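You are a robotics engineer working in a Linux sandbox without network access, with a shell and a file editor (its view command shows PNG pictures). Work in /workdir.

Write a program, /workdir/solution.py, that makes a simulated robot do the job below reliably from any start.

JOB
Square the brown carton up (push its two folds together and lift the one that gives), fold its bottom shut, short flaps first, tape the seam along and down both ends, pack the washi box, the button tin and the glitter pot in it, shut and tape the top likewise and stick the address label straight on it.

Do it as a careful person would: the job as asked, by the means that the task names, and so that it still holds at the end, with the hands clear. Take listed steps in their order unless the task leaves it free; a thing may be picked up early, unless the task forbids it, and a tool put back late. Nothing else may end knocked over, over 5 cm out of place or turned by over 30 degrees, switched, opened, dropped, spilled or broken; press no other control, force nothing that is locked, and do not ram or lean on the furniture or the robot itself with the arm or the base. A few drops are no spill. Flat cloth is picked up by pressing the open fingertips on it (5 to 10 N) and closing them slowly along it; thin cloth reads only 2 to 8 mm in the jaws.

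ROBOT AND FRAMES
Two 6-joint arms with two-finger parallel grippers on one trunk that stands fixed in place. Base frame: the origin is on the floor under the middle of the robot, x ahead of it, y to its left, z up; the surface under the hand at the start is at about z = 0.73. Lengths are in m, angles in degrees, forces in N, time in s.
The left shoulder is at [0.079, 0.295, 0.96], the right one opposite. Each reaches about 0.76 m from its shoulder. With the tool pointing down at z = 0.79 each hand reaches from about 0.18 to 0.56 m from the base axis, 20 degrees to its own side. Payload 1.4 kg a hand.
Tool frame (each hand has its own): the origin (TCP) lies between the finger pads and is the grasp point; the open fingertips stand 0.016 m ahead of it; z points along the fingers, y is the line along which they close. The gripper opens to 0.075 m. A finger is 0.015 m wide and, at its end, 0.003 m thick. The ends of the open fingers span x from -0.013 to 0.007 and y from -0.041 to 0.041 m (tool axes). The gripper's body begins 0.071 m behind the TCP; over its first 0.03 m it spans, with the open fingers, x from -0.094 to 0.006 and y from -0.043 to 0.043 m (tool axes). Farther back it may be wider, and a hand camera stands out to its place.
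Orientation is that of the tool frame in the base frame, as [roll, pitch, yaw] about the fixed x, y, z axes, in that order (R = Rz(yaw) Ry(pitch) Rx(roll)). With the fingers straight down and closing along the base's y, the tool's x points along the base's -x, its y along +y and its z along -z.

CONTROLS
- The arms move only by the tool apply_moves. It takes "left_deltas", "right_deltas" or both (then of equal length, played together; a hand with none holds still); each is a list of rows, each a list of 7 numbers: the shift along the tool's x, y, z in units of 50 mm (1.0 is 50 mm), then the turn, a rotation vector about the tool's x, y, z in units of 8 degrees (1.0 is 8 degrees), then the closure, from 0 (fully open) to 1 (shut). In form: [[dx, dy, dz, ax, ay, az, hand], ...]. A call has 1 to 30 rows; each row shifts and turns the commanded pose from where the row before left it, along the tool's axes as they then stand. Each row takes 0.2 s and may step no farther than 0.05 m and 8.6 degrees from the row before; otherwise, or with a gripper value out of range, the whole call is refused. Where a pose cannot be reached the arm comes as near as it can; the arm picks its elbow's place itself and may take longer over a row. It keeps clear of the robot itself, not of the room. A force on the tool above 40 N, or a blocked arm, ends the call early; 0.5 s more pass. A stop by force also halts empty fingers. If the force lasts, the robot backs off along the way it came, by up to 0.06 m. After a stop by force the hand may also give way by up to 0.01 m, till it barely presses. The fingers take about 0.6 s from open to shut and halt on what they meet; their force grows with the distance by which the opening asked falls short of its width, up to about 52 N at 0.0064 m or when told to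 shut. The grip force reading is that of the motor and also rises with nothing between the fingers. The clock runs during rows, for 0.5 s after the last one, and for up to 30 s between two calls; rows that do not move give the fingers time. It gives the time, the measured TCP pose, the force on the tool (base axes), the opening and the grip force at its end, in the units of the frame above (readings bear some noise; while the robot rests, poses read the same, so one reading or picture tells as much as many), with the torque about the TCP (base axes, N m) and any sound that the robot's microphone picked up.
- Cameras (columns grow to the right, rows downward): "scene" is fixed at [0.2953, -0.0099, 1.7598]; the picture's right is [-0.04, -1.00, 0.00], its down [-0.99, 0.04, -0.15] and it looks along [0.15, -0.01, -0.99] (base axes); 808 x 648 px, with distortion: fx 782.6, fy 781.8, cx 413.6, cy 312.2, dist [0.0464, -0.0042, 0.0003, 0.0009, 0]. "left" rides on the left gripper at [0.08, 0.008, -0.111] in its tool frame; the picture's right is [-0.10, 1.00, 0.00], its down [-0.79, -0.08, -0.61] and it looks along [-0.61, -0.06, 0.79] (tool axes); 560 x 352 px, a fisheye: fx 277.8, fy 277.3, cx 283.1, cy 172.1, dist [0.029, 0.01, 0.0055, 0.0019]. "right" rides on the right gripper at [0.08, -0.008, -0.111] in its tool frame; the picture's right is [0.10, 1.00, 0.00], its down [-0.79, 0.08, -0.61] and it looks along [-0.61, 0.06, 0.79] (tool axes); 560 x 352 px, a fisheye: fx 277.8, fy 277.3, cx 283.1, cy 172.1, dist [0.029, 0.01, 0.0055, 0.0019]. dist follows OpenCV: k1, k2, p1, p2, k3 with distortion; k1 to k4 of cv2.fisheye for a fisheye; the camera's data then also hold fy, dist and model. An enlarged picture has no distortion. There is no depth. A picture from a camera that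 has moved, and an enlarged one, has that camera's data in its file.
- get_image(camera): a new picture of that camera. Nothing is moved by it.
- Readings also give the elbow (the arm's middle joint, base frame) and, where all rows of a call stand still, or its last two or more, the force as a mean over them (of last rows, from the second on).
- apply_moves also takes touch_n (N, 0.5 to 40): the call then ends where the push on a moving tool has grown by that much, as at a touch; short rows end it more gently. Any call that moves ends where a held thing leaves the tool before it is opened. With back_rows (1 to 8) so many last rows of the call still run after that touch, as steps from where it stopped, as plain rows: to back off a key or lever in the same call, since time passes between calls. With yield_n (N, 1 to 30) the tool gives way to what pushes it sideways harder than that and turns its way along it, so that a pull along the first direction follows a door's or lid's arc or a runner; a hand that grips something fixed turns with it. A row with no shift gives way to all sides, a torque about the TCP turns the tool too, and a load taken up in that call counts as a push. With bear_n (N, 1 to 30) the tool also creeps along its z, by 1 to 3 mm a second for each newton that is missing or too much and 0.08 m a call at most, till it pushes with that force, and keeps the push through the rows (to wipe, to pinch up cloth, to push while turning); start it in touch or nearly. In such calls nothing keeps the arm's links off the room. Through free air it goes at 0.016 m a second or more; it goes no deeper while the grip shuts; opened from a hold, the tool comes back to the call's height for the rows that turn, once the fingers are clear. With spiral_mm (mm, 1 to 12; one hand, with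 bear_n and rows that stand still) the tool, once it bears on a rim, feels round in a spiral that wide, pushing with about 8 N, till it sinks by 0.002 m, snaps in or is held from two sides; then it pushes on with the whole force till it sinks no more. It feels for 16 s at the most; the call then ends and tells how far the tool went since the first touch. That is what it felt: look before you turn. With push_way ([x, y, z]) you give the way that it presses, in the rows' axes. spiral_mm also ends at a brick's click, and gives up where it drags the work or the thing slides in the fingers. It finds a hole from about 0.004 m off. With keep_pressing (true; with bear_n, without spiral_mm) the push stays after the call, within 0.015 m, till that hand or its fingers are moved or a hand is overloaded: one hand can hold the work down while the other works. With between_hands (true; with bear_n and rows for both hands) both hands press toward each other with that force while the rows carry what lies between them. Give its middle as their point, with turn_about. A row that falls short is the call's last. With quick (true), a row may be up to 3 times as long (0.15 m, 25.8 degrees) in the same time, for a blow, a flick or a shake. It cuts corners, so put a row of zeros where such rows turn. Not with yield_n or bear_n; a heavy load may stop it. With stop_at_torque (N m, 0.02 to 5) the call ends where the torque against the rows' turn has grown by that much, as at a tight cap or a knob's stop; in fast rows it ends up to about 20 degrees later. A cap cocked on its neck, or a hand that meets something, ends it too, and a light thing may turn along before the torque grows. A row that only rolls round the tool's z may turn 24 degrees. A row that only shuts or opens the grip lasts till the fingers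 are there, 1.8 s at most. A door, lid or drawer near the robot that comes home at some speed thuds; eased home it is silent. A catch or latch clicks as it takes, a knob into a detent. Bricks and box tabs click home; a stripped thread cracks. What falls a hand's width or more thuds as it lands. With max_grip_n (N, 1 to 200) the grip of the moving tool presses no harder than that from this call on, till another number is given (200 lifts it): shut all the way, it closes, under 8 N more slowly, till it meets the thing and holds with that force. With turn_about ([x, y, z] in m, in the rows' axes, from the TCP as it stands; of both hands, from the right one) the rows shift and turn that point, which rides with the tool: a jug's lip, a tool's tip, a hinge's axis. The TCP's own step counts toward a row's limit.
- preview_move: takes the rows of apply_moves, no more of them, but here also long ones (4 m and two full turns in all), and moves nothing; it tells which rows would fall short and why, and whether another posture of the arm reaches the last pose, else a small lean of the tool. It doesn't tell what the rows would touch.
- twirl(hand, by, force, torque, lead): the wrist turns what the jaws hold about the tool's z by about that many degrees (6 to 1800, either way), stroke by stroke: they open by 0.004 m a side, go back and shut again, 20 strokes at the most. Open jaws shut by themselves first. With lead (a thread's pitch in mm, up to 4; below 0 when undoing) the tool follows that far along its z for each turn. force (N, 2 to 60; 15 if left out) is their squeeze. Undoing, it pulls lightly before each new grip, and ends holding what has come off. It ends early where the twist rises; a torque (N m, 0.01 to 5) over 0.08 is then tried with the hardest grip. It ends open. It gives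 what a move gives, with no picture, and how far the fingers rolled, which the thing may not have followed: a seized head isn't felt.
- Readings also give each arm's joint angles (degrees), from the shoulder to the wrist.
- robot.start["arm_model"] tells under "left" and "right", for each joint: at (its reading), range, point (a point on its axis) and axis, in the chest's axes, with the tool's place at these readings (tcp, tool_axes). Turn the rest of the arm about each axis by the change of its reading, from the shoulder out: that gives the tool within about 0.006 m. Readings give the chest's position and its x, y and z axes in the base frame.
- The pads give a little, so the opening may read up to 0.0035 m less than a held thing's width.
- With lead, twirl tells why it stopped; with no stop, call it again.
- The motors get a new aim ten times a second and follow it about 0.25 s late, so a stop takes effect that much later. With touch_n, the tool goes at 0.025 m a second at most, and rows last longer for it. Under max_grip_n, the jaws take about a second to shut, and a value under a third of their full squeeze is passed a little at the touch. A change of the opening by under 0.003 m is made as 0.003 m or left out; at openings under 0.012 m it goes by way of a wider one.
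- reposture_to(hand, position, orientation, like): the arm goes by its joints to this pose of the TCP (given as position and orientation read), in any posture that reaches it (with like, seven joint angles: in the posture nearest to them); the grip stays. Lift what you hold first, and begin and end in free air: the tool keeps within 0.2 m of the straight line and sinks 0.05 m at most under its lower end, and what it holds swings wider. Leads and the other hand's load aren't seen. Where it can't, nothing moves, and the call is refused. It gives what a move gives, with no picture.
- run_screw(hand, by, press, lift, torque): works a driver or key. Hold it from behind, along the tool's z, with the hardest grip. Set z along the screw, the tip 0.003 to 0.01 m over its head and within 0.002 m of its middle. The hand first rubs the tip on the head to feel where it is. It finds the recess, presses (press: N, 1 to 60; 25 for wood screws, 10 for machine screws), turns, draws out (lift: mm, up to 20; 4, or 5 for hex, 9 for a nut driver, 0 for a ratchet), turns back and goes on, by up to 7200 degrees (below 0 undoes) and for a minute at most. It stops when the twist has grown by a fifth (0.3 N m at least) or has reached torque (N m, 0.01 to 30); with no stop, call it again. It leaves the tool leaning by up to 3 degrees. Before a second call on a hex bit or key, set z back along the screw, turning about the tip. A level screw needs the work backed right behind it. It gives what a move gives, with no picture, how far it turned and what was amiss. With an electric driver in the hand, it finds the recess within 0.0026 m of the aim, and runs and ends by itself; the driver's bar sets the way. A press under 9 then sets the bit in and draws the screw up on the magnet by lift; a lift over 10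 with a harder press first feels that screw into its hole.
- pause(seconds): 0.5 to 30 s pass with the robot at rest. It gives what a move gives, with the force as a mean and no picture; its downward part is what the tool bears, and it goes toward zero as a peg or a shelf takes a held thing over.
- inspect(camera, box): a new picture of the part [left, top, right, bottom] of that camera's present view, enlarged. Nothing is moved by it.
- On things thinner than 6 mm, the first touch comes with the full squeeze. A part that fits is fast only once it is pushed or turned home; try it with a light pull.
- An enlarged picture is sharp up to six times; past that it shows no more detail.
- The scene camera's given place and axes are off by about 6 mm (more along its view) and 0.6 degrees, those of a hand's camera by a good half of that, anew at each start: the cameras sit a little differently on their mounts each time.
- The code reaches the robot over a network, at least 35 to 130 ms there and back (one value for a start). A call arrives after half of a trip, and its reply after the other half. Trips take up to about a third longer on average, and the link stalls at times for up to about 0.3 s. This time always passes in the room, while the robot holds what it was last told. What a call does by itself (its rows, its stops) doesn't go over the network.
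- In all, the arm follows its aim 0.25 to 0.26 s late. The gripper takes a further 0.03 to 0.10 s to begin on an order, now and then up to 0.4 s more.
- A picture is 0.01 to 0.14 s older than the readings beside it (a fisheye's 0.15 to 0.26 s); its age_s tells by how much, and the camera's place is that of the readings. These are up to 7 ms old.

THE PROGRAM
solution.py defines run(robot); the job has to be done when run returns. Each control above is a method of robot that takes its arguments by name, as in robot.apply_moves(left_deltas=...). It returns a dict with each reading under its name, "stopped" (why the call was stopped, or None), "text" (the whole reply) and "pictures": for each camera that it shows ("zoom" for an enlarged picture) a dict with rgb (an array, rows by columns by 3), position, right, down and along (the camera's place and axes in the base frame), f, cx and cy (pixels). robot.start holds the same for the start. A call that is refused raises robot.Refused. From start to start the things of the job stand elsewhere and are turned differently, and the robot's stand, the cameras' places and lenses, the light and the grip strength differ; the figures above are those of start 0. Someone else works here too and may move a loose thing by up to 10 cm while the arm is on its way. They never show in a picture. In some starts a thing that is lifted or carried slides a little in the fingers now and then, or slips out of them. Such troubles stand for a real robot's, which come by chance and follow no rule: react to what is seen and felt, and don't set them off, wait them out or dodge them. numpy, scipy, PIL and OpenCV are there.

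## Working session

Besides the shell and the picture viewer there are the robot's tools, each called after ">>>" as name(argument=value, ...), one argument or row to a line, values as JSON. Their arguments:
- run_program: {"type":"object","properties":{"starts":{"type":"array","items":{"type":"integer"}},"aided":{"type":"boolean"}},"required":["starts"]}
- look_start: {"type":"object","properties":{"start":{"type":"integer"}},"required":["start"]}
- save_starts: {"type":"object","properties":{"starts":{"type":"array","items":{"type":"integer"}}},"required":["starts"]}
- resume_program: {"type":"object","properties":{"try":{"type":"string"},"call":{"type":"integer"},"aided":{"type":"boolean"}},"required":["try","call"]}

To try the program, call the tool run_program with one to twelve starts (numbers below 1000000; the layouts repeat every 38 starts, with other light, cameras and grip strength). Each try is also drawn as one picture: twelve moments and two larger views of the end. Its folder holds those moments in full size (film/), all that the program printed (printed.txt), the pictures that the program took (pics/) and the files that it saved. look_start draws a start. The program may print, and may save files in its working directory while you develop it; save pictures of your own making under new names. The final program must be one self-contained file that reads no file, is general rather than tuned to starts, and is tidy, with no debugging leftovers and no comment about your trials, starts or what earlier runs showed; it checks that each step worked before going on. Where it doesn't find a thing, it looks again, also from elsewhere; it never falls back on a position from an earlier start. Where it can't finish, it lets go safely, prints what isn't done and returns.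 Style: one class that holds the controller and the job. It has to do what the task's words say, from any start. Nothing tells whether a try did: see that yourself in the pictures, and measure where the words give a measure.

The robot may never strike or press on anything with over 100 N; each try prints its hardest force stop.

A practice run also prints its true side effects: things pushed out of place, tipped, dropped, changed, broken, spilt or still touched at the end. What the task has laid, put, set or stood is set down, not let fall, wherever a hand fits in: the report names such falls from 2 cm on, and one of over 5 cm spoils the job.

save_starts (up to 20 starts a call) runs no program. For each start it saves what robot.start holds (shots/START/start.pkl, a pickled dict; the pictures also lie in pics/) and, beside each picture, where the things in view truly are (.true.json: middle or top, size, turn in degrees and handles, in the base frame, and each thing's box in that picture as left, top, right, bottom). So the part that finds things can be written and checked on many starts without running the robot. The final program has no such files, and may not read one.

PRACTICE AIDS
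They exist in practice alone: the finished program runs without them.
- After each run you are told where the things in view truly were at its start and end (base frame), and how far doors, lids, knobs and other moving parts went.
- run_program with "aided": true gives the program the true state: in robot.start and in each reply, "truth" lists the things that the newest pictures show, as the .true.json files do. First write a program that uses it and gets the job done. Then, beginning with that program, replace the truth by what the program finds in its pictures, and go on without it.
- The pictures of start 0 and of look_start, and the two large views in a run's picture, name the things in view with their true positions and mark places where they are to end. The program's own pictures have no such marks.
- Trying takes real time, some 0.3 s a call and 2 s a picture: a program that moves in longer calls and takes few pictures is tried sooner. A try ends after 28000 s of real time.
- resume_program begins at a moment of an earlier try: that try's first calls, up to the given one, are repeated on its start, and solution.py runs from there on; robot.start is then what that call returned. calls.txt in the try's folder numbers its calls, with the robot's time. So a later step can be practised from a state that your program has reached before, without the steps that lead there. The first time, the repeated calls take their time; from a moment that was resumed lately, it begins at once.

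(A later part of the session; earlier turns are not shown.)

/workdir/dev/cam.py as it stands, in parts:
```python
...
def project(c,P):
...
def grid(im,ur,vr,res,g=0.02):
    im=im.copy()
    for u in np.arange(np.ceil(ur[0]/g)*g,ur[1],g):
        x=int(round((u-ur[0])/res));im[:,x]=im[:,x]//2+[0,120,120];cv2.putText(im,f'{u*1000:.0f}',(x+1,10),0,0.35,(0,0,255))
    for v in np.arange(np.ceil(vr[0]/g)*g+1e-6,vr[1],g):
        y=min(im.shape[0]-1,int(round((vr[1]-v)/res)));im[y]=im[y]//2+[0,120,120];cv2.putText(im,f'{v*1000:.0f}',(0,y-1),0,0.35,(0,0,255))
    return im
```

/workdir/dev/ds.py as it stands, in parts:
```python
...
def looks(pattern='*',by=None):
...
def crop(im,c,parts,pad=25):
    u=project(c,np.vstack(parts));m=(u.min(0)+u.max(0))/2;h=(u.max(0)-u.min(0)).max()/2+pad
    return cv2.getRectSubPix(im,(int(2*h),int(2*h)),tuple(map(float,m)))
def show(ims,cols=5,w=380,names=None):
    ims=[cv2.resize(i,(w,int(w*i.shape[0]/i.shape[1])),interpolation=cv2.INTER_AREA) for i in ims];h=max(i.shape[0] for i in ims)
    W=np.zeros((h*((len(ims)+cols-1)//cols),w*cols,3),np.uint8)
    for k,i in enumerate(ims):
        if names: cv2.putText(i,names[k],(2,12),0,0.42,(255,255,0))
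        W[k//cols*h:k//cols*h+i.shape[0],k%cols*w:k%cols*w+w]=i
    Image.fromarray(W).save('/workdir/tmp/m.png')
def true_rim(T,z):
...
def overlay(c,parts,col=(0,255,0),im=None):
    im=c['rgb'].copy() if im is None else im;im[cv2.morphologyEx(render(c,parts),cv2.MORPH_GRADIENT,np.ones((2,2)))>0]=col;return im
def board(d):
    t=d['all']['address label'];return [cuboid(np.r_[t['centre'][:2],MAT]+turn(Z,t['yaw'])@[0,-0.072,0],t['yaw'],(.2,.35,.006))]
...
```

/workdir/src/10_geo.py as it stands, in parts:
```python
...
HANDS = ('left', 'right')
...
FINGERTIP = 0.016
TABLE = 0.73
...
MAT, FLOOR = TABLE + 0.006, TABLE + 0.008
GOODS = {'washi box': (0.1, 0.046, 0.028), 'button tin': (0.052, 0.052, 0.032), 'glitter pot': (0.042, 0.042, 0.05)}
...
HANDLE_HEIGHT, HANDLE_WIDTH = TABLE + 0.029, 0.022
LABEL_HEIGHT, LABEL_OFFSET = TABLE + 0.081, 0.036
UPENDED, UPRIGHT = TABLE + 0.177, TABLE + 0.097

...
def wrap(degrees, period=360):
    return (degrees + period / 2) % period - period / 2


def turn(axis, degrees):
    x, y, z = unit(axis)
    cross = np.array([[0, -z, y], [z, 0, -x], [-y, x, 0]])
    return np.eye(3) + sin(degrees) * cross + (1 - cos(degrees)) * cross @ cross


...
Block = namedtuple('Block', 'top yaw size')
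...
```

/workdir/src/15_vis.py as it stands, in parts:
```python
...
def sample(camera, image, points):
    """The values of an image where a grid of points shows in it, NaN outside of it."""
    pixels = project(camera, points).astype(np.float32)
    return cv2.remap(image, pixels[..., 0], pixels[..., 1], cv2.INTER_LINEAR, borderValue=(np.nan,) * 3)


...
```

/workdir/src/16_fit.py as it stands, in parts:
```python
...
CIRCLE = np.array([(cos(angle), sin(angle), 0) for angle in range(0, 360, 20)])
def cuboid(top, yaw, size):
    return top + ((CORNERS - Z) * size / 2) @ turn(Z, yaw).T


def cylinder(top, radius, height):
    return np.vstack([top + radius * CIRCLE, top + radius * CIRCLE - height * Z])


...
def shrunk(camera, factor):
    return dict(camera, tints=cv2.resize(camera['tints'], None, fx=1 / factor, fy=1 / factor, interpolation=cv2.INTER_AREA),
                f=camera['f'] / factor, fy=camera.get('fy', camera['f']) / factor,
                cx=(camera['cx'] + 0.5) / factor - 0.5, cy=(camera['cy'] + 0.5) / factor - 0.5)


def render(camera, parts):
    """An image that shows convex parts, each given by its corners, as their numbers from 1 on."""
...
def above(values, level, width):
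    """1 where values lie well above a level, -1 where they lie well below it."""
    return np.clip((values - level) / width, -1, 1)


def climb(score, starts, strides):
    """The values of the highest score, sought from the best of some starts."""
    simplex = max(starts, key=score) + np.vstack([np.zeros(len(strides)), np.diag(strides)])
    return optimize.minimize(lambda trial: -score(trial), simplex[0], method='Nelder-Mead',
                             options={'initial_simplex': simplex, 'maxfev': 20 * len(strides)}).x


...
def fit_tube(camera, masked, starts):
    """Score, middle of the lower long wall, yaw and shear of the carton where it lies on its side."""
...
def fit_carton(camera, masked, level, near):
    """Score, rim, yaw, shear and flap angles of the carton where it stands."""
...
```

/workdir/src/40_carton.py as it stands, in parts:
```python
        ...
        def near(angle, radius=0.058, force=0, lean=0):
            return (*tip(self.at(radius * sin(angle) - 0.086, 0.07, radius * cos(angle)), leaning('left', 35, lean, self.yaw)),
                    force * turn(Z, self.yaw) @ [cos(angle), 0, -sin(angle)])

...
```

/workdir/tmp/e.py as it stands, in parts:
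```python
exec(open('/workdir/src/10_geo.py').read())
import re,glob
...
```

```bash
cd /workdir && for s in 5 13 22 0; do sed 's/\[ */[/g; s/  */ /g' runs/077_start$s/log.txt | awk '/square_up:sh/{on=1} on&&/plant/{last[$4]=$0} on&&/catch_fol:sh|raise_fol:mo r/{if(last["l"])print last["l"] "\n" last["r"];delete last;print}' | cut -c1-90; echo; done
cat >> src/16_fit.py <<'E'


def hues(camera):
    """For each colour of the job's things, how clearly each pixel shows it, from -1 to 1."""
    red, yellow, light = cv2.split(camera['tints'])
    grey, bright = above(-red - yellow, 0.1, 0.06), above(cv2.morphologyEx(light, cv2.MORPH_CLOSE, np.ones((5, 5))), -0.45, 0.2)
    return {'washi box': above(np.minimum(yellow - 2 * red, yellow), 0.17, 0.1),
            'button tin': above(-red, 0.27, 0.1),
            'glitter pot': above(np.minimum(red - yellow, -1.3 * yellow), 0.35, 0.15),
            'red': above(np.minimum(red - yellow, red + yellow), 0.3, 0.12),
            'orange': above(np.minimum(yellow, 2 * red), 0.27, 0.08),
            'brown': above(red + yellow, 0.09, 0.05),
            'grey': grey, 'white': np.minimum(grey, bright), 'dark': np.minimum(grey, -bright)}


def spots(camera, gain, width, near, reach):
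    """The few points, level with a point and within reach of it, round which the gain is highest."""
    points, count = grid(*(np.arange(middle - far, middle + far, 0.004) for middle, far in zip(near, reach)), near[2]), int(width / 0.004)
    mean = ndimage.gaussian_filter(np.nan_to_num(sample(camera, gain, points), nan=-1), count / 3, mode='constant', cval=-1)
    peaks = mean == ndimage.maximum_filter(mean, count)
    return points[peaks][np.argsort(-mean[peaks])[:4]]


def fit_solids(camera, gains, model, starts, strides):
    """The values at which each group of a model's parts best covers its gain, and the mean gain under them."""
    def score(values):
        return sum(np.vdot(gain, render(camera, parts) > 0) for gain, parts in zip(gains, model(*values)))

    values = climb(score, [climb(score, starts, strides)], np.array(strides) / 4)
    outlines = [cv2.convexHull(np.float32(project(camera, part))) for parts in model(*values) for part in parts]
    return values, score(values) / sum(map(cv2.contourArea, outlines))


def fit_thing(camera, name, near, reach):
    """One of the goods as a block, or None where the picture does not show it within reach of a point."""
    def model(x, y, yaw=0):
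        top = np.array([x, y, near[2]])
        return [[cylinder(top, size[0] / 2, size[2]) if rounded else cuboid(top, yaw, size)]]

    size, seen = GOODS[name], hues(camera)
    rounded = size[0] == size[1]
    gain = np.max([seen[name], 0.7 * seen['white'] - 0.3, 0.45 * seen['dark'] - 0.55], axis=0)
    x, y, _ = spots(camera, seen[name], size[0], near, reach)[0]
    starts = [(x, y)] if rounded else [(x, y, yaw) for yaw in range(-90, 90, 20)]
    (x, y, *yaw), share = fit_solids(camera, [gain], model, starts, (0.008, 0.008, 10)[:len(starts[0])])
    return Block(np.array([x, y, near[2]]), sum(yaw), size) if share > 0.3 else None


def fit_feeder(camera, near, reach):
    """Middle of the top and yaw of the label feeder on its mat, or None."""
    def model(x, y, yaw):
        return [[cuboid([x, y, z] - ahead * turn(Z, yaw) @ Y, yaw, size)] for ahead, z, size in (
            (0, LABEL_HEIGHT, FEEDER), (0.026, LABEL_HEIGHT, LABEL), (0.098, MAT, (0.17, 0.32, 0)))]

    seen = hues(camera)
    starts = [(x, y, yaw) for x, y, _ in spots(camera, seen['dark'], 0.12, near, reach) for yaw in range(-180, 180, 15)]
    (x, y, yaw), share = fit_solids(camera, [seen['grey'], 2 * seen['white'], 0.5 * np.maximum(seen['brown'], seen['grey'])],
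                                    model, starts, (0.015, 0.015, 10))
    return (np.array([x, y, LABEL_HEIGHT]), yaw) if share > 0.4 else None


def fit_gun(camera, near, reach):
    """Middle of the handle and yaw of the lying tape gun, or None."""
    def handle(x, y, yaw):
        return [x, y, HANDLE_HEIGHT] - turn(Z, yaw) @ GUN_ROLL

    def model(x, y, yaw):
        top = np.array([x, y, TABLE + 0.053])
        return ([cuboid(handle(x, y, yaw) + 0.017 * Z, yaw, (0.125, HANDLE_WIDTH, 0.034)), cylinder(top, 0.037, 0)],
                [cylinder(top, 0.0535, 0.048)])

    seen = hues(camera)
    hidden = 0.45 * seen['dark'] - 0.55
    gains = [np.maximum(seen['red'], hidden), np.max([seen['orange'], seen['red'], hidden], axis=0)]
    starts = [(x, y, yaw) for x, y, _ in spots(camera, gains[1], 0.1, np.r_[near[:2], TABLE + 0.03], reach) for yaw in range(-180, 180, 8)]
    values, share = fit_solids(camera, gains, model, starts, (0.008, 0.008, 5))
    return (handle(*values), wrap(values[2])) if share > 0.4 else None


def fit_fingers(camera, position, axes):
    """The shift, across the line of sight, from where the shut fingers are read to be to where they show."""
    def model(right, down):
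        return [[position + FINGERS @ axes.T + right * camera['right'] + down * camera['down']]]

    window = render(camera, [position + FINGERTIP * axes[:, 2] + 0.035 * CIRCLE[:, :2] @ [camera['right'], camera['down']]])
    starts = [(right, down) for right in np.arange(-0.024, 0.025, 0.008) for down in np.arange(-0.024, 0.025, 0.008)]
    return fit_solids(camera, [hues(camera)['grey'] * window], model, starts, (0.004, 0.004))[0] @ [camera['right'], camera['down']]
E
python3 - <<'E'
p='/workdir/src/10_geo.py';s=open(p).read()
s=s.replace("""UPENDED, UPRIGHT =""","""FEEDER, LABEL = (0.12, 0.118, 0.075), (0.076, 0.114, 0)
GUN_ROLL = np.array([0.126, 0.027, 0])
FINGERS = np.array([(x, side * y, z) for side in (1, -1) for x, y, z in (
    (0.007, 0.003, 0.016), (-0.006, 0.003, 0.016), (0.01, 0.009, -0.015), (0.012, 0.016, -0.05), (-0.066, 0.008, -0.05))])
UPENDED, UPRIGHT =""")
open(p,'w').write(s)
E
cat > tmp/a.py <<'E'
exec(open('/workdir/dev/ds.py').read())
f0=fit_solids
def fit_solids(*a):
    global Q;r=f0(*a);Q=round(r[1],2);return r
for r in('077_start5','077_start13','077_start0','077_start22','077_start12','077_start18'):
    S=[]
    for k,d in enumerate(looks(r,'show_fingertips')):
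        c=d['camera'];v=fit_fingers(shrunk(c,2),*d['pose'][HANDS[k//2]]);ray=d['pose'][HANDS[k//2]][0]-c['position'];S.append(v-ray*v[2]/ray[2])
    off=np.mean(S,0);print(r,'fingers',np.round(np.array(S)[:,:2]*1000).astype(int).tolist())
    def fix(d): d['camera']['position']=d['camera']['position']-off;return d['camera']
    mm=lambda v:np.round(np.array(v)[:2]*1000).astype(int)
    d=next(looks(r,'find_goods'));c=fix(d);T=d['all'];t0=time.time();f=fit_feeder(c,[.55,.2,.78],(.27,.25));t=T['address label']
    print('  label',mm(f[0]-.026*turn(Z,f[1])@Y-t['centre']),round(wrap(f[1]-t['yaw']),1),Q,end=' ')
    for n in GOODS:
        b=fit_thing(c,n,np.r_[(f[0]-.17*turn(Z,f[1])@Y)[:2],MAT+GOODS[n][2]],(.15,.15));print(n[:6],b and mm(b.top-T[n]['centre']),b and n[0]=='w' and round(wrap(b.yaw-T[n]['yaw'],180),1) or '',Q,end=' ')
    print(round(time.time()-t0,1));print('  gun',end=' ')
    for d in looks(r,'find_gun sight_gun'):
        g=fit_gun(d['camera'],[.45,-.52],(.25,.25));t=d['T']['red tape gun'];print(g and(mm(g[0]-t['handles'][0]),round(wrap(g[1]-t['yaw']),1).item()),Q,end=' ')
    print('\n  tube',end=' ')
    for d in list(looks(r,'find_tube'))[:3]:
        t=d['all'].get('brown carton')
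        if not t: continue
        s,m,yaw,sh=fit_tube(fix(d),board(d),[(x,y,yaw,sh) for x in(.38,.46,.54) for y in(-.32,-.24,-.16) for yaw in(-25,0,25) for sh in(2,90)])
        print(mm(m-t['centre']),round(wrap(yaw-t['yaw']-90),1),round(sh),end=' | ')
    print('\n  rim',end=' ')
    for d in list(looks(r,'find_carton'))[1:4]:
        rim,yaw=true_rim(d['T'],UPENDED);s,R,Yw,sh,F=fit_carton(fix(d),board(d),UPENDED,d['place']);print(mm(R-rim),end=' ')
    print()
E
export OMP_NUM_THREADS=1; python3 tmp/a.py | sed 's/array//g'
```

```text
 60 85 plant:sh l [376 -43 725] e [-1 -2 5] [-2 1 -1] F [-4 9 14] o 0 m 66 
 65 90 plant:sh r [429 -452 731] e [2 -1 7] [0 0 0] F [7 -4 13] o 0 m 27 
 67 92 catch_fol:sh r [428 -456 741] e [1 -1 -2] [1 0 0] F [3 -2 0] o 0 m 24 
 69 93 catch_fol:sh r [426 -450 741] e [-1 1 -2] [1 0 1] F [5 -4 -2] o 0 m 25 
 71 97 catch_fol:sh r [424 -415 741] e [3 -17 -2] [-4 -1 1] F [4 -9 0] o 0 m 32 
 72 102 raise_fol:mo r [425 -374 849] e [6 -5 -2] [-1 -2 0] F [6 -5 0] o 0 m 17 

 59 83 plant:sh l [468 -64 731] e [0 -2 7] [-1 1 0] F [-6 8 12] o 0 m 47 
 64 87 plant:sh r [412 -471 731] e [1 -1 7] [0 0 0] F [-3 0 13] o 0 m 34 
 66 89 catch_fol:sh r [412 -475 741] e [2 0 -2] [1 0 1] F [3 -3 -1] o 0 m 30 
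 68 90 catch_fol:sh r [412 -469 740] e [0 1 -3] [0 0 0] F [5 -3 -2] o 0 m 32 
 70 94 catch_fol:sh r [415 -435 741] e [-4 -16 -2] [-4 0 1] F [3 -8 0] o 0 m 38 
 71 99 raise_fol:mo r [428 -413 845] e [6 -25 -5] [-6 -2 2] F [2 -10 1] o 0 m 22 
 72 102 raise_fol:mo r [413 -436 747] e [-2 -2 4] [-1 0 0] F [-1 1 3] o 0 m 36 
 74 104 catch_fol:sh r [409 -476 747] e [-1 -1 2] [0 0 0] F [3 -1 -2] o 0 m 30 
 76 106 catch_fol:sh r [411 -472 745] e [0 -2 0] [0 0 0] F [4 -2 -2] o 0 m 31 
 78 110 catch_fol:sh r [418 -436 741] e [0 -16 -5] [-4 0 2] F [3 -9 -2] o 0 m 37 
 79 114 raise_fol:mo r [430 -392 850] e [5 -3 -3] [-1 -1 0] F [4 -6 0] o 0 m 20 

 57 78 plant:sh l [475 -29 734] e [1 -1 6] [-1 1 0] F [-5 6 10] o 0 m 58 
 63 83 plant:sh r [475 -439 728] e [1 2 8] [1 0 0] F [-4 0 13] o 0 m 21 
 65 85 catch_fol:sh r [473 -444 736] e [-1 2 -4] [1 0 0] F [8 -5 -3] o 0 m 17 
 67 86 catch_fol:sh r [474 -441 739] e [0 0 -1] [0 0 1] F [8 -4 -1] o 0 m 19 
 69 90 catch_fol:sh r [475 -403 737] e [1 -16 -3] [-4 0 1] F [5 -9 1] o 0 m 28 
 70 95 raise_fol:mo r [481 -356 847] e [6 -1 -1] [0 -1 0] F [6 -6 0] o 0 m 12 

 62 83 plant:sh l [477 -33 724] e [1 -3 8] [-2 0 0] F [-5 6 9] o 0 m 55 
 68 88 plant:sh r [471 -443 729] e [2 0 9] [0 0 0] F [5 -6 13] o 0 m 22 
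 70 90 catch_fol:sh r [470 -448 740] e [1 0 -1] [0 0 0] F [5 -3 0] o 0 m 19 
 72 92 catch_fol:sh r [468 -442 739] e [-1 1 -1] [0 0 0] F [7 -3 -2] o 0 m 20 
 74 96 catch_fol:sh r [471 -410 738] e [1 -18 -3] [-4 0 1] F [5 -9 1] o 0 m 28 
 75 100 raise_fol:mo r [479 -365 846] e [7 -2 -2] [0 -2 0] F [4 -5 -1] o 0 m 13 

077_start5 fingers [[-11, 4], [-10, 6], [-4, 4], [-7, 3]]
  label [ 267 -260] 63.6 0.4 washi  [ 413 -450] -53.2 0.42 button None  -0.34 glitte None  -0.26 0.9
  gun (([-2,  8]), -3.1) 0.64 None -0.04 None 0.05 
  tube [-1 -8] 0.1 2 | [-2 -8] 0.1 2 | [-1 -5] -0.4 92 | 
  rim [ 2 -8] [ 0 -6] [ 0 -6] 
077_start13 fingers [[1, 7], [8, 10], [10, 14], [8, 12]]
  label [11  4] -149.1 0.53 washi  [246 181] 84.3 0.36 button [172  99]  0.42 glitte [132 171]  0.38 0.8
  gun (([-12,  15]), 3.5) 0.66 None 0.19 None 0.0 
  tube [ 1 -1] 0.2 2 | [ 1 -1] 0.6 2 | [ 0 -1] -0.4 91 | 
  rim [ 1 -5] [-1  0] [ 0 -2] 
077_start0 fingers [[7, 9], [8, 10], [12, 2], [11, 0]]Traceback (most recent call last):
  File "/workdir/tmp/a.py", line 13, in <module>
    print('  label',mm(f[0]-.026*turn(Z,f[1])@Y-t['centre']),round(wrap(f[1]-t['yaw']),1),Q,end=' ')
                       ~^^^
TypeError: 'NoneType' object is not subscriptable
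```

```bash
cd /workdir && python3 - <<'E'
p='src/16_fit.py';s=open(p).read()
a=s.index('def fit_solids(');
s=s[:a]+'''def fit_solids(camera, gains, model, starts, strides):
    """The values at which each of a model's parts best covers its gain, and the mean gain under them."""
    def score(values):
        image = render(camera, model(*values))
        return sum(np.vdot(gain, image == number) for number, gain in enumerate(gains, 1))

    values = climb(score, [climb(score, starts, strides)], np.array(strides) / 3)
    return values, score(values) / (np.count_nonzero(render(camera, model(*values))) + 50)


def fit_thing(camera, name, near, reach):
    """One of the goods as a block, or None where the picture does not show it within reach of a point."""
    def model(x, y, yaw=0):
        top = np.array([x, y, near[2]])
        return [cylinder(top, size[0] / 2, size[2]) if rounded else cuboid(top, yaw, size)]

    size, seen = GOODS[name], hues(camera)
    rounded = size[0] == size[1]
    gain = np.max([seen[name], 0.7 * seen['white'] - 0.3, seen['hidden']], axis=0)
    starts = [(x, y, yaw)[:3 - rounded] for x, y, _ in spots(camera, seen[name], size[0], near, reach)[:1] for yaw in range(-90, 90, 20)]
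    (x, y, *yaw), share = fit_solids(camera, [gain], model, starts, (0.008, 0.008, 10)[:3 - rounded])
    coloured = np.vdot(seen[name] > 0, render(camera, model(x, y, *yaw)).astype(float)) > 80
    return Block(np.array([x, y, near[2]]), sum(yaw), size) if share > 0.3 and coloured else None


def fit_feeder(camera, near, reach):
    """Middle of the top and yaw of the label feeder on its mat, or None."""
    def model(x, y, yaw):
        return [cuboid([x, y, z] - ahead * turn(Z, yaw) @ Y, yaw, size) for ahead, z, size in (
            (0.098, MAT, (0.17, 0.32, 0)), (0, LABEL_HEIGHT, FEEDER), (0.026, LABEL_HEIGHT, LABEL))]

    seen = hues(camera)
    starts = [(x, y, yaw) for x, y, _ in spots(camera, seen['dark'], 0.16, near, reach) for yaw in range(-180, 180, 15)]
    (x, y, yaw), share = fit_solids(camera, [0.5 * seen['brown'], seen['dark'], 1.5 * seen['white']], model, starts, (0.015, 0.015, 10))
    return (np.array([x, y, LABEL_HEIGHT]), yaw) if share > 0.4 else None


def fit_gun(camera, near, reach):
    """Middle of the handle and yaw of the lying tape gun, or None."""
    def handle(x, y, yaw):
        return [x, y, HANDLE_HEIGHT] - turn(Z, yaw) @ GUN_ROLL

    def model(x, y, yaw):
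        top = np.array([x, y, TABLE + 0.053])
        return [cylinder(top, 0.0535, 0.048), cylinder(top, 0.037, 0), cuboid(handle(x, y, yaw) + 0.017 * Z, yaw, (0.125, HANDLE_WIDTH, 0.034))]

    seen = hues(camera)
    orange, red = (np.maximum(seen[hue], seen['hidden']) for hue in ('orange', 'red'))
    starts = [(x, y, yaw) for x, y, _ in spots(camera, np.maximum(orange, red), 0.1, np.r_[near[:2], TABLE + 0.03], reach)
              for yaw in range(-180, 180, 8)]
    values, share = fit_solids(camera, [orange, red, red], model, starts, (0.008, 0.008, 5))
    return (handle(*values), wrap(values[2])) if share > 0.4 else None


def fit_fingers(camera, position, axes):
    """The shift, across the line of sight, from where the shut fingers are read to be to where they show."""
    across = np.array([camera['right'], camera['down']])
    window = render(camera, [position + FINGERTIP * axes[:, 2] + 0.035 * CIRCLE[:, :2] @ across])
    starts = grid(*[np.arange(-0.024, 0.025, 0.008)] * 2, 0).reshape(-1, 3)[:, :2]
    return fit_solids(camera, [hues(camera)['grey'] * window], lambda *shift: [position + FINGERS @ axes.T + shift @ across],
                      starts, (0.004, 0.004))[0] @ across
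'''
s=s.replace("""'dark': np.minimum(grey, -bright)}""","""'dark': np.minimum(grey, -bright),
            'hidden': 0.45 * np.minimum(above(-red - yellow, -0.05, 0.06), above(-light, 0.9, 0.3)) - 0.55}""")
open(p,'w').write(s)
p='tmp/a.py';s=open(p).read()
s=s.replace("Q=round(r[1],2);return r","Q=round(float(r[1]),2);ims.append(crop(overlay(a[0],a[2](*r[0])),a[0],a[2](*r[0]),15) if a[0].get('model')!='fisheye' else overlay(a[0],a[2](*r[0]))[:,100:452].copy()) if len(a[1])>1 else 0;return r\nims=[]")+"show(ims,8,240)\n"
open(p,'w').write(s)
E
export OMP_NUM_THREADS=1; python3 tmp/a.py | sed 's/array//g'
```

```text
077_start5 fingers [[-11, 4], [-10, 6], [-4, 4], [-7, 3]]
  label [ 0 -8] -0.5 0.45 washi  None  0.05 button [-1 -7]  0.55 glitte [ 0 -8]  0.41 1.2
  gun (([-2,  8]), -3.0) 0.57 None 0.02 None 0.0 
  tube [-2 -7] 0.4 2 | [-3 -8] 0.2 2 | [-1 -5] -0.5 92 | 
  rim [ 2 -8] [ 0 -6] [-1 -6] 
077_start13 fingers [[1, 7], [8, 10], [10, 14], [8, 12]]Traceback (most recent call last):
  File "/workdir/tmp/a.py", line 14, in <module>
    print('  label',mm(f[0]-.026*turn(Z,f[1])@Y-t['centre']),round(wrap(f[1]-t['yaw']),1),Q,end=' ')
                       ~^^^
TypeError: 'NoneType' object is not subscriptable
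```

View /workdir/tmp/m.png

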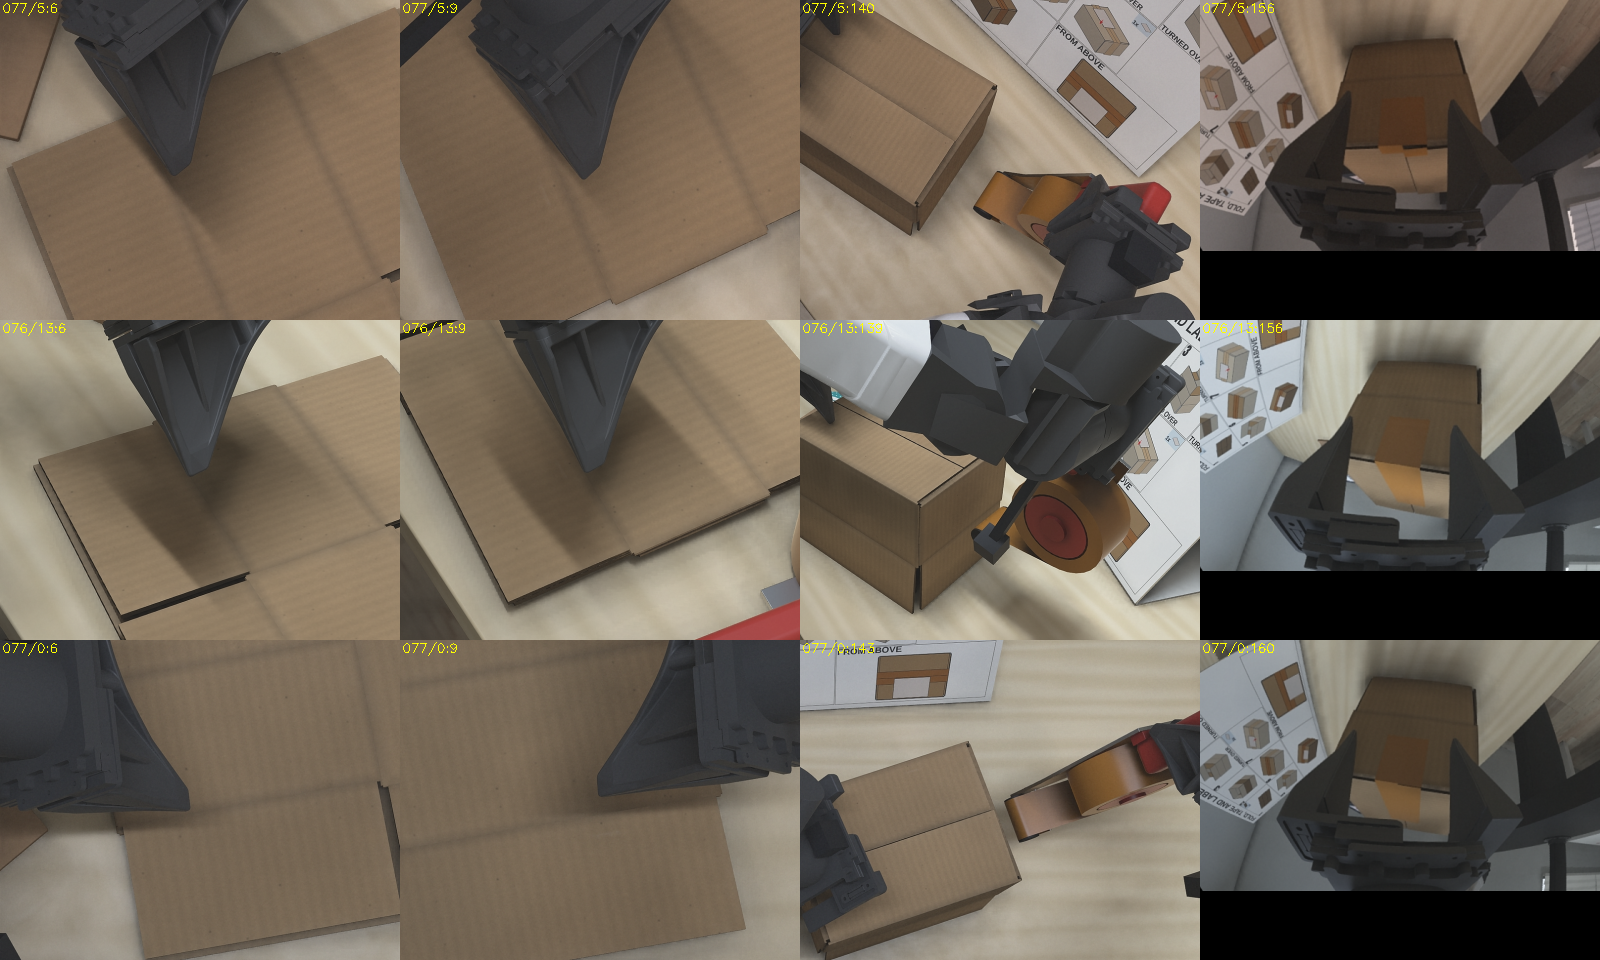

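```bash
cd /workdir && cat > tmp/b.py <<'E'
exec(open('/workdir/dev/ds.py').read())
ims=[];N=[];f0=fit_solids
def fit_solids(c,G,model,*a):
    r=f0(c,G,model,*a);P=model(*r[0]);cr=lambda im:crop(overlay(c,P,im=im),c,P,15) if c.get('model')!='fisheye' else overlay(c,P,im=im)[:,100:452].copy()
    ims.append(cr(c['rgb'].copy()));N.append(str(round(float(r[1]),2)))
    ims.append(cr(np.uint8(np.clip(np.dstack((list(G)*3)[:3])*127+127,0,255)).copy()));N.append('');return r
for r in('077_start5','077_start13'):
    d=next(looks(r,'find_goods'));c=d['camera'];T=d['all'];f=fit_feeder(c,[.55,.2,.78],(.27,.25))
    for n in GOODS: fit_thing(c,n,np.r_[T[n]['centre'][:2],MAT+GOODS[n][2]],(.15,.15))
    for d in looks(r,'find_gun sight_gun'): fit_gun(d['camera'],[.45,-.52],(.25,.25))
show(ims,8,230,N)
E
python3 tmp/b.py
```

```text
(no output)
```

View /workdir/tmp/m.png

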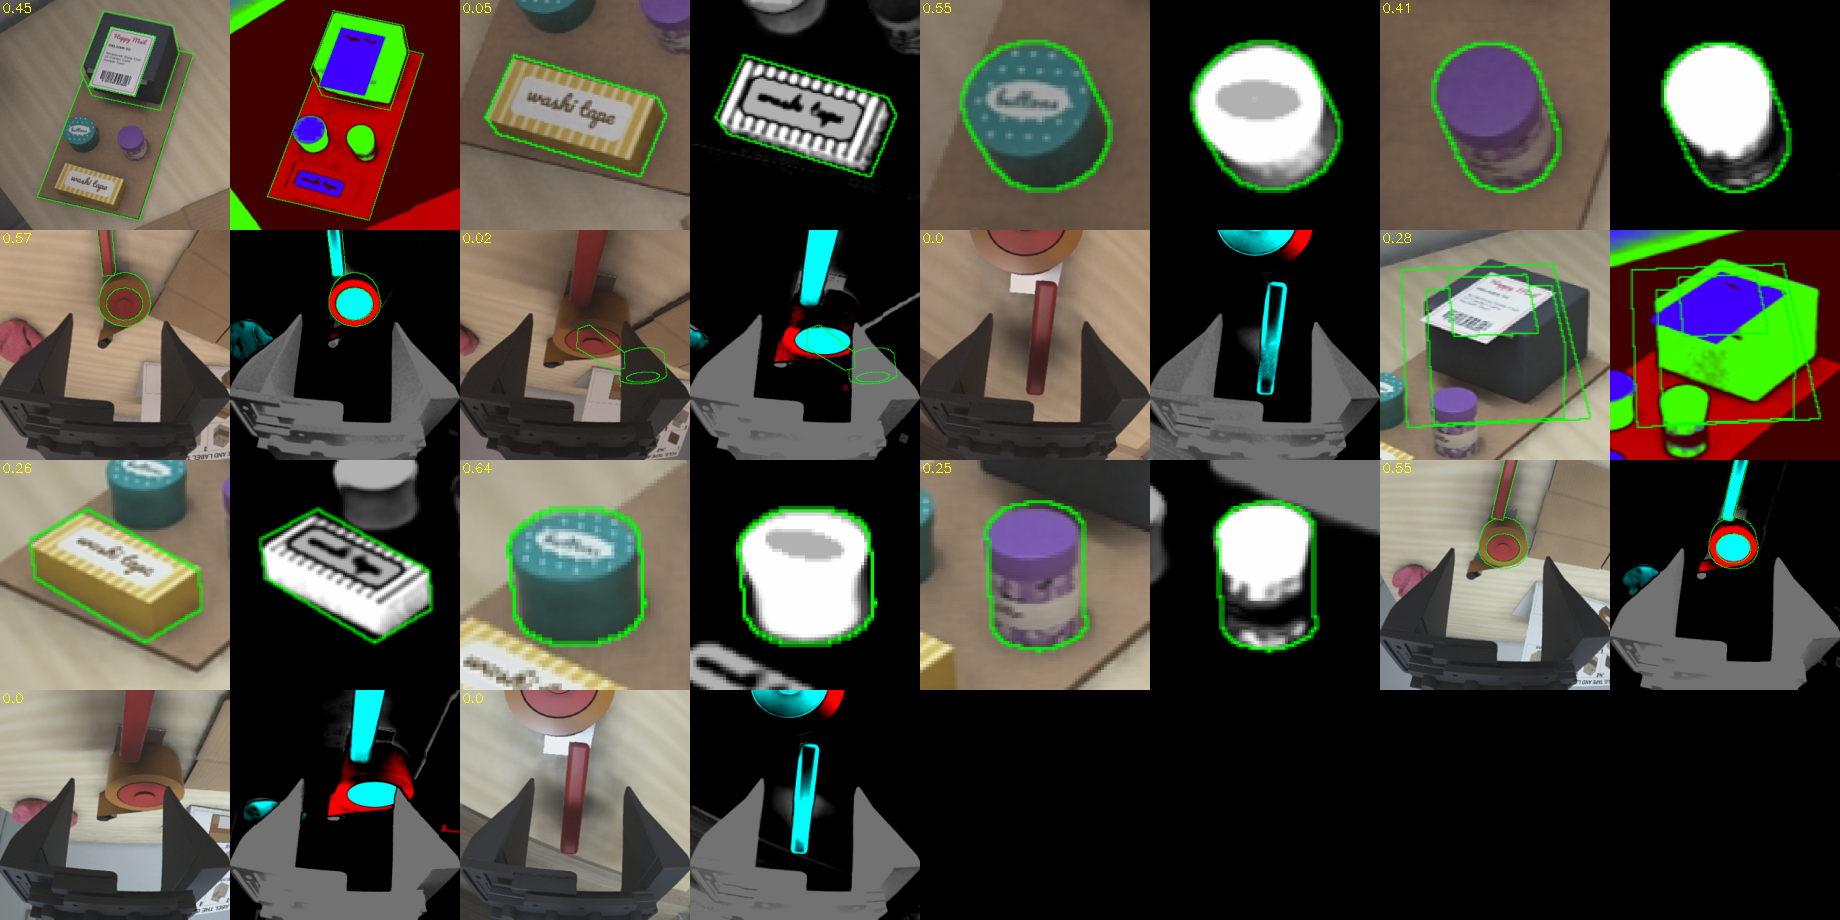

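```bash
cd /workdir && python3 - <<'E'
p='src/16_fit.py';s=open(p).read()
s=s.replace("""            'red': above(np.minimum(red - yellow, red + yellow), 0.3, 0.12),
            'orange': above(np.minimum(yellow, 2 * red), 0.27, 0.08),
""","""            'red': above(np.minimum(red - yellow, 1.5 * red + yellow), 0.2, 0.1),
            'orange': above(np.minimum(yellow, 2 * red), 0.2, 0.1),
""")
s=s.replace("""    gain = np.max([seen[name], 0.7 * seen['white'] - 0.3, seen['hidden']], axis=0)
""","""    radius = int(0.008 * camera['f'] / np.linalg.norm(camera['position'] - near))
    gain = cv2.morphologyEx(np.maximum(seen[name], 0.6 * seen['white'] - 0.4), cv2.MORPH_CLOSE,
                            cv2.getStructuringElement(cv2.MORPH_ELLIPSE, (2 * radius + 1,) * 2))
    gain = np.maximum(gain, seen['hidden'])
""")
a=s.index('def fit_feeder(');b=s.index('def fit_fingers(')
s=s[:a]+'''def feeder_parts(middle, yaw):
    """The mat, the feeder and the label on it as blocks, given the middle of the label."""
    return [Block(np.r_[middle[:2], z] + ahead * turn(Z, yaw) @ Y, yaw, size) for ahead, z, size in (
        (-0.072, MAT, (0.17, 0.32, 0)), (0.026, LABEL_HEIGHT, (0.12, 0.118, 0.075)), (0, LABEL_HEIGHT, LABEL))]


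def fit_feeder(camera, near, reach):
    """Middle and yaw of the label on its feeder, or None."""
    seen = hues(camera)
    starts = [(x, y, yaw) for dark in spots(camera, seen['dark'], 0.16, np.r_[near[:2], LABEL_HEIGHT], reach)
              for x, y, _ in spots(camera, seen['white'], 0.09, dark, (0.1, 0.1))[:1] for yaw in range(-180, 180, 12)]
    (x, y, yaw), share = fit_solids(camera, [0.5 * seen['brown'], seen['dark'], 1.5 * seen['white']],
                                    lambda x, y, yaw: [cuboid(*part) for part in feeder_parts((x, y), yaw)], starts, (0.01, 0.01, 6))
    return (np.array([x, y, LABEL_HEIGHT]), yaw) if share > 0.33 else None


def fit_gun(camera, handle, yaw):
    """Middle of the handle and yaw of the lying tape gun, or None. It is sought round where it should be."""
    def model(x, y, yaw):
        top = np.array([x, y, HANDLE_HEIGHT]) + turn(Z, yaw) @ GUN_ROLL
        return [cylinder(top, 0.0535, 0.048), cylinder(top, 0.037, 0), cuboid([x, y, HANDLE_HEIGHT + 0.017], yaw, (0.125, HANDLE_WIDTH, 0.034))]

    seen = hues(camera)
    orange, red = (np.maximum(seen[hue], seen['hidden']) for hue in ('orange', 'red'))
    starts = [(*(handle + shift)[:2], yaw + by) for shift in (0, *0.012 * CIRCLE[::3], *0.025 * CIRCLE[::2]) for by in (-8, 0, 8)]
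    starts += [(*(hub - turn(Z, turned) @ GUN_ROLL)[:2], turned) for turned in range(-180, 180, 6)
               for hub in spots(camera, seen['red'], 0.07, handle + turn(Z, yaw) @ GUN_ROLL, (0.3, 0.3))]
    (x, y, yaw), share = fit_solids(camera, [0.5 * orange, 0.5 * red, red], model, starts, (0.006, 0.006, 4))
    return (np.array([x, y, HANDLE_HEIGHT]), wrap(yaw)) if share > 0.25 else None


'''+s[b:]
open(p,'w').write(s)
p='src/10_geo.py';s=open(p).read()
s=s.replace("FEEDER, LABEL = (0.12, 0.118, 0.075), (0.076, 0.114, 0)","LABEL = 0.076, 0.114, 0").replace("[0.126, 0.027, 0])","[0.126, 0.027, 0.024])")
open(p,'w').write(s)
p='tmp/a.py';s=open(p).read()
s=s.replace("mm(f[0]-.026*turn(Z,f[1])@Y-t['centre'])","mm(f[0]-t['centre'])").replace("-.17*turn","-.15*turn").replace("fit_gun(d['camera'],[.45,-.52],(.25,.25))","fit_gun(d['camera'],*(d['gun'] or (np.array([.38,-.52,.759]),0)))")
open(p,'w').write(s)
E
export OMP_NUM_THREADS=1; python3 tmp/a.py | sed 's/array//g'
```

```text
077_start5 fingers [[-11, 4], [-10, 6], [-4, 4], [-7, 3]]
  label [ 0 -8] -0.5 0.45 washi  [ 1 -7] -1.5 0.31 button [-1 -7]  0.59 glitte [-1 -7]  0.45 0.8
  gun (([-2,  7]), -2.7) 0.46 (([11,  0]), -1.8) 0.33 (([10,  0]), -3.0) 0.38 
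  tube [-2 -7] 0.4 2 | [-3 -8] 0.2 2 | [-1 -5] -0.5 92 | 
  rim [ 2 -8] [ 0 -6] [-1 -6] 
077_start13 fingers [[1, 7], [8, 10], [10, 14], [8, 12]]
  label [0 3] 1.8 0.45 washi  [0 2] -3.8 0.46 button [0 3]  0.69 glitte [3 5]  0.34 0.8
  gun (([-12,  15]), 3.2) 0.49 (([-1,  5]), 2.4) 0.37 (([ 9, 12]), 1.1) 0.37 
  tube [ 1 -1] 0.2 2 | [ 0 -1] 0.6 2 | [1 0] -0.2 90 | 
  rim [ 1 -5] [-1  0] [ 0 -2] 
077_start0 fingers [[7, 9], [8, 10], [12, 2], [11, 0]]
  label [-4 -4] 0.2 0.47 washi  None  0.03 button [-2 -3]  0.52 glitte [-2 -1]  0.51 0.7
  gun (([-12,   2]), 2.7) 0.41 (([ 2, -2]), 1.1) 0.31 (([ 8, -3]), 0.7) 0.34 
  tube [-3  0] 0.5 2 | [-3  2] 0.2 2 | [-1  4] -0.0 92 | 
  rim [-1 -1] [-2  1] [-3  0] 
077_start22 fingers [[6, -2], [7, -2], [11, -14], [8, -13]]
  label [-1  2] 1.3 0.52 washi  [-2  0] -0.1 0.43 button [-2  2]  0.67 glitte [-1  1]  0.46 0.7
  gun (([-7, -8]), 0.1) 0.46 (([10, -4]), -1.5) 0.38 
  tube [-2 -3] 0.4 4 | [-1 -3] -0.4 4 | [-2 -4] -0.1 94 | 
  rim [ 32 -11] 
077_start12 fingers [[-12, -1], [-9, 0], [-10, -9], [-11, -8]]
  label [-4 -6] 0.3 0.62 washi  None  0.01 button [ -5 -11]  0.44 glitte [-3 -7]  0.34 0.7
  gun (([-12,  -7]), 3.4) 0.44 (([-7, -3]), 1.5) 0.26 
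  tube [-2 -3] 0.7 2 | [-2 -2] 0.7 2 | [-3 -2] 0.9 2 | 
  rim 
077_start18 fingers [[-4, 12], [-2, 12], [-2, 5], [-3, 3]]
  label [-3  0] 0.1 0.51 washi  None  0.15 button [-3  2]  0.58 glitte [-3  2]  0.48 0.8
  gun (([-6, -1]), 0.7) 0.43 (([ 3, -2]), 0.5) 0.27 
  tube [-2  2] -0.4 2 | [-2  1] 0.8 2 | [-3  2] 0.9 2 | 
  rim 
```

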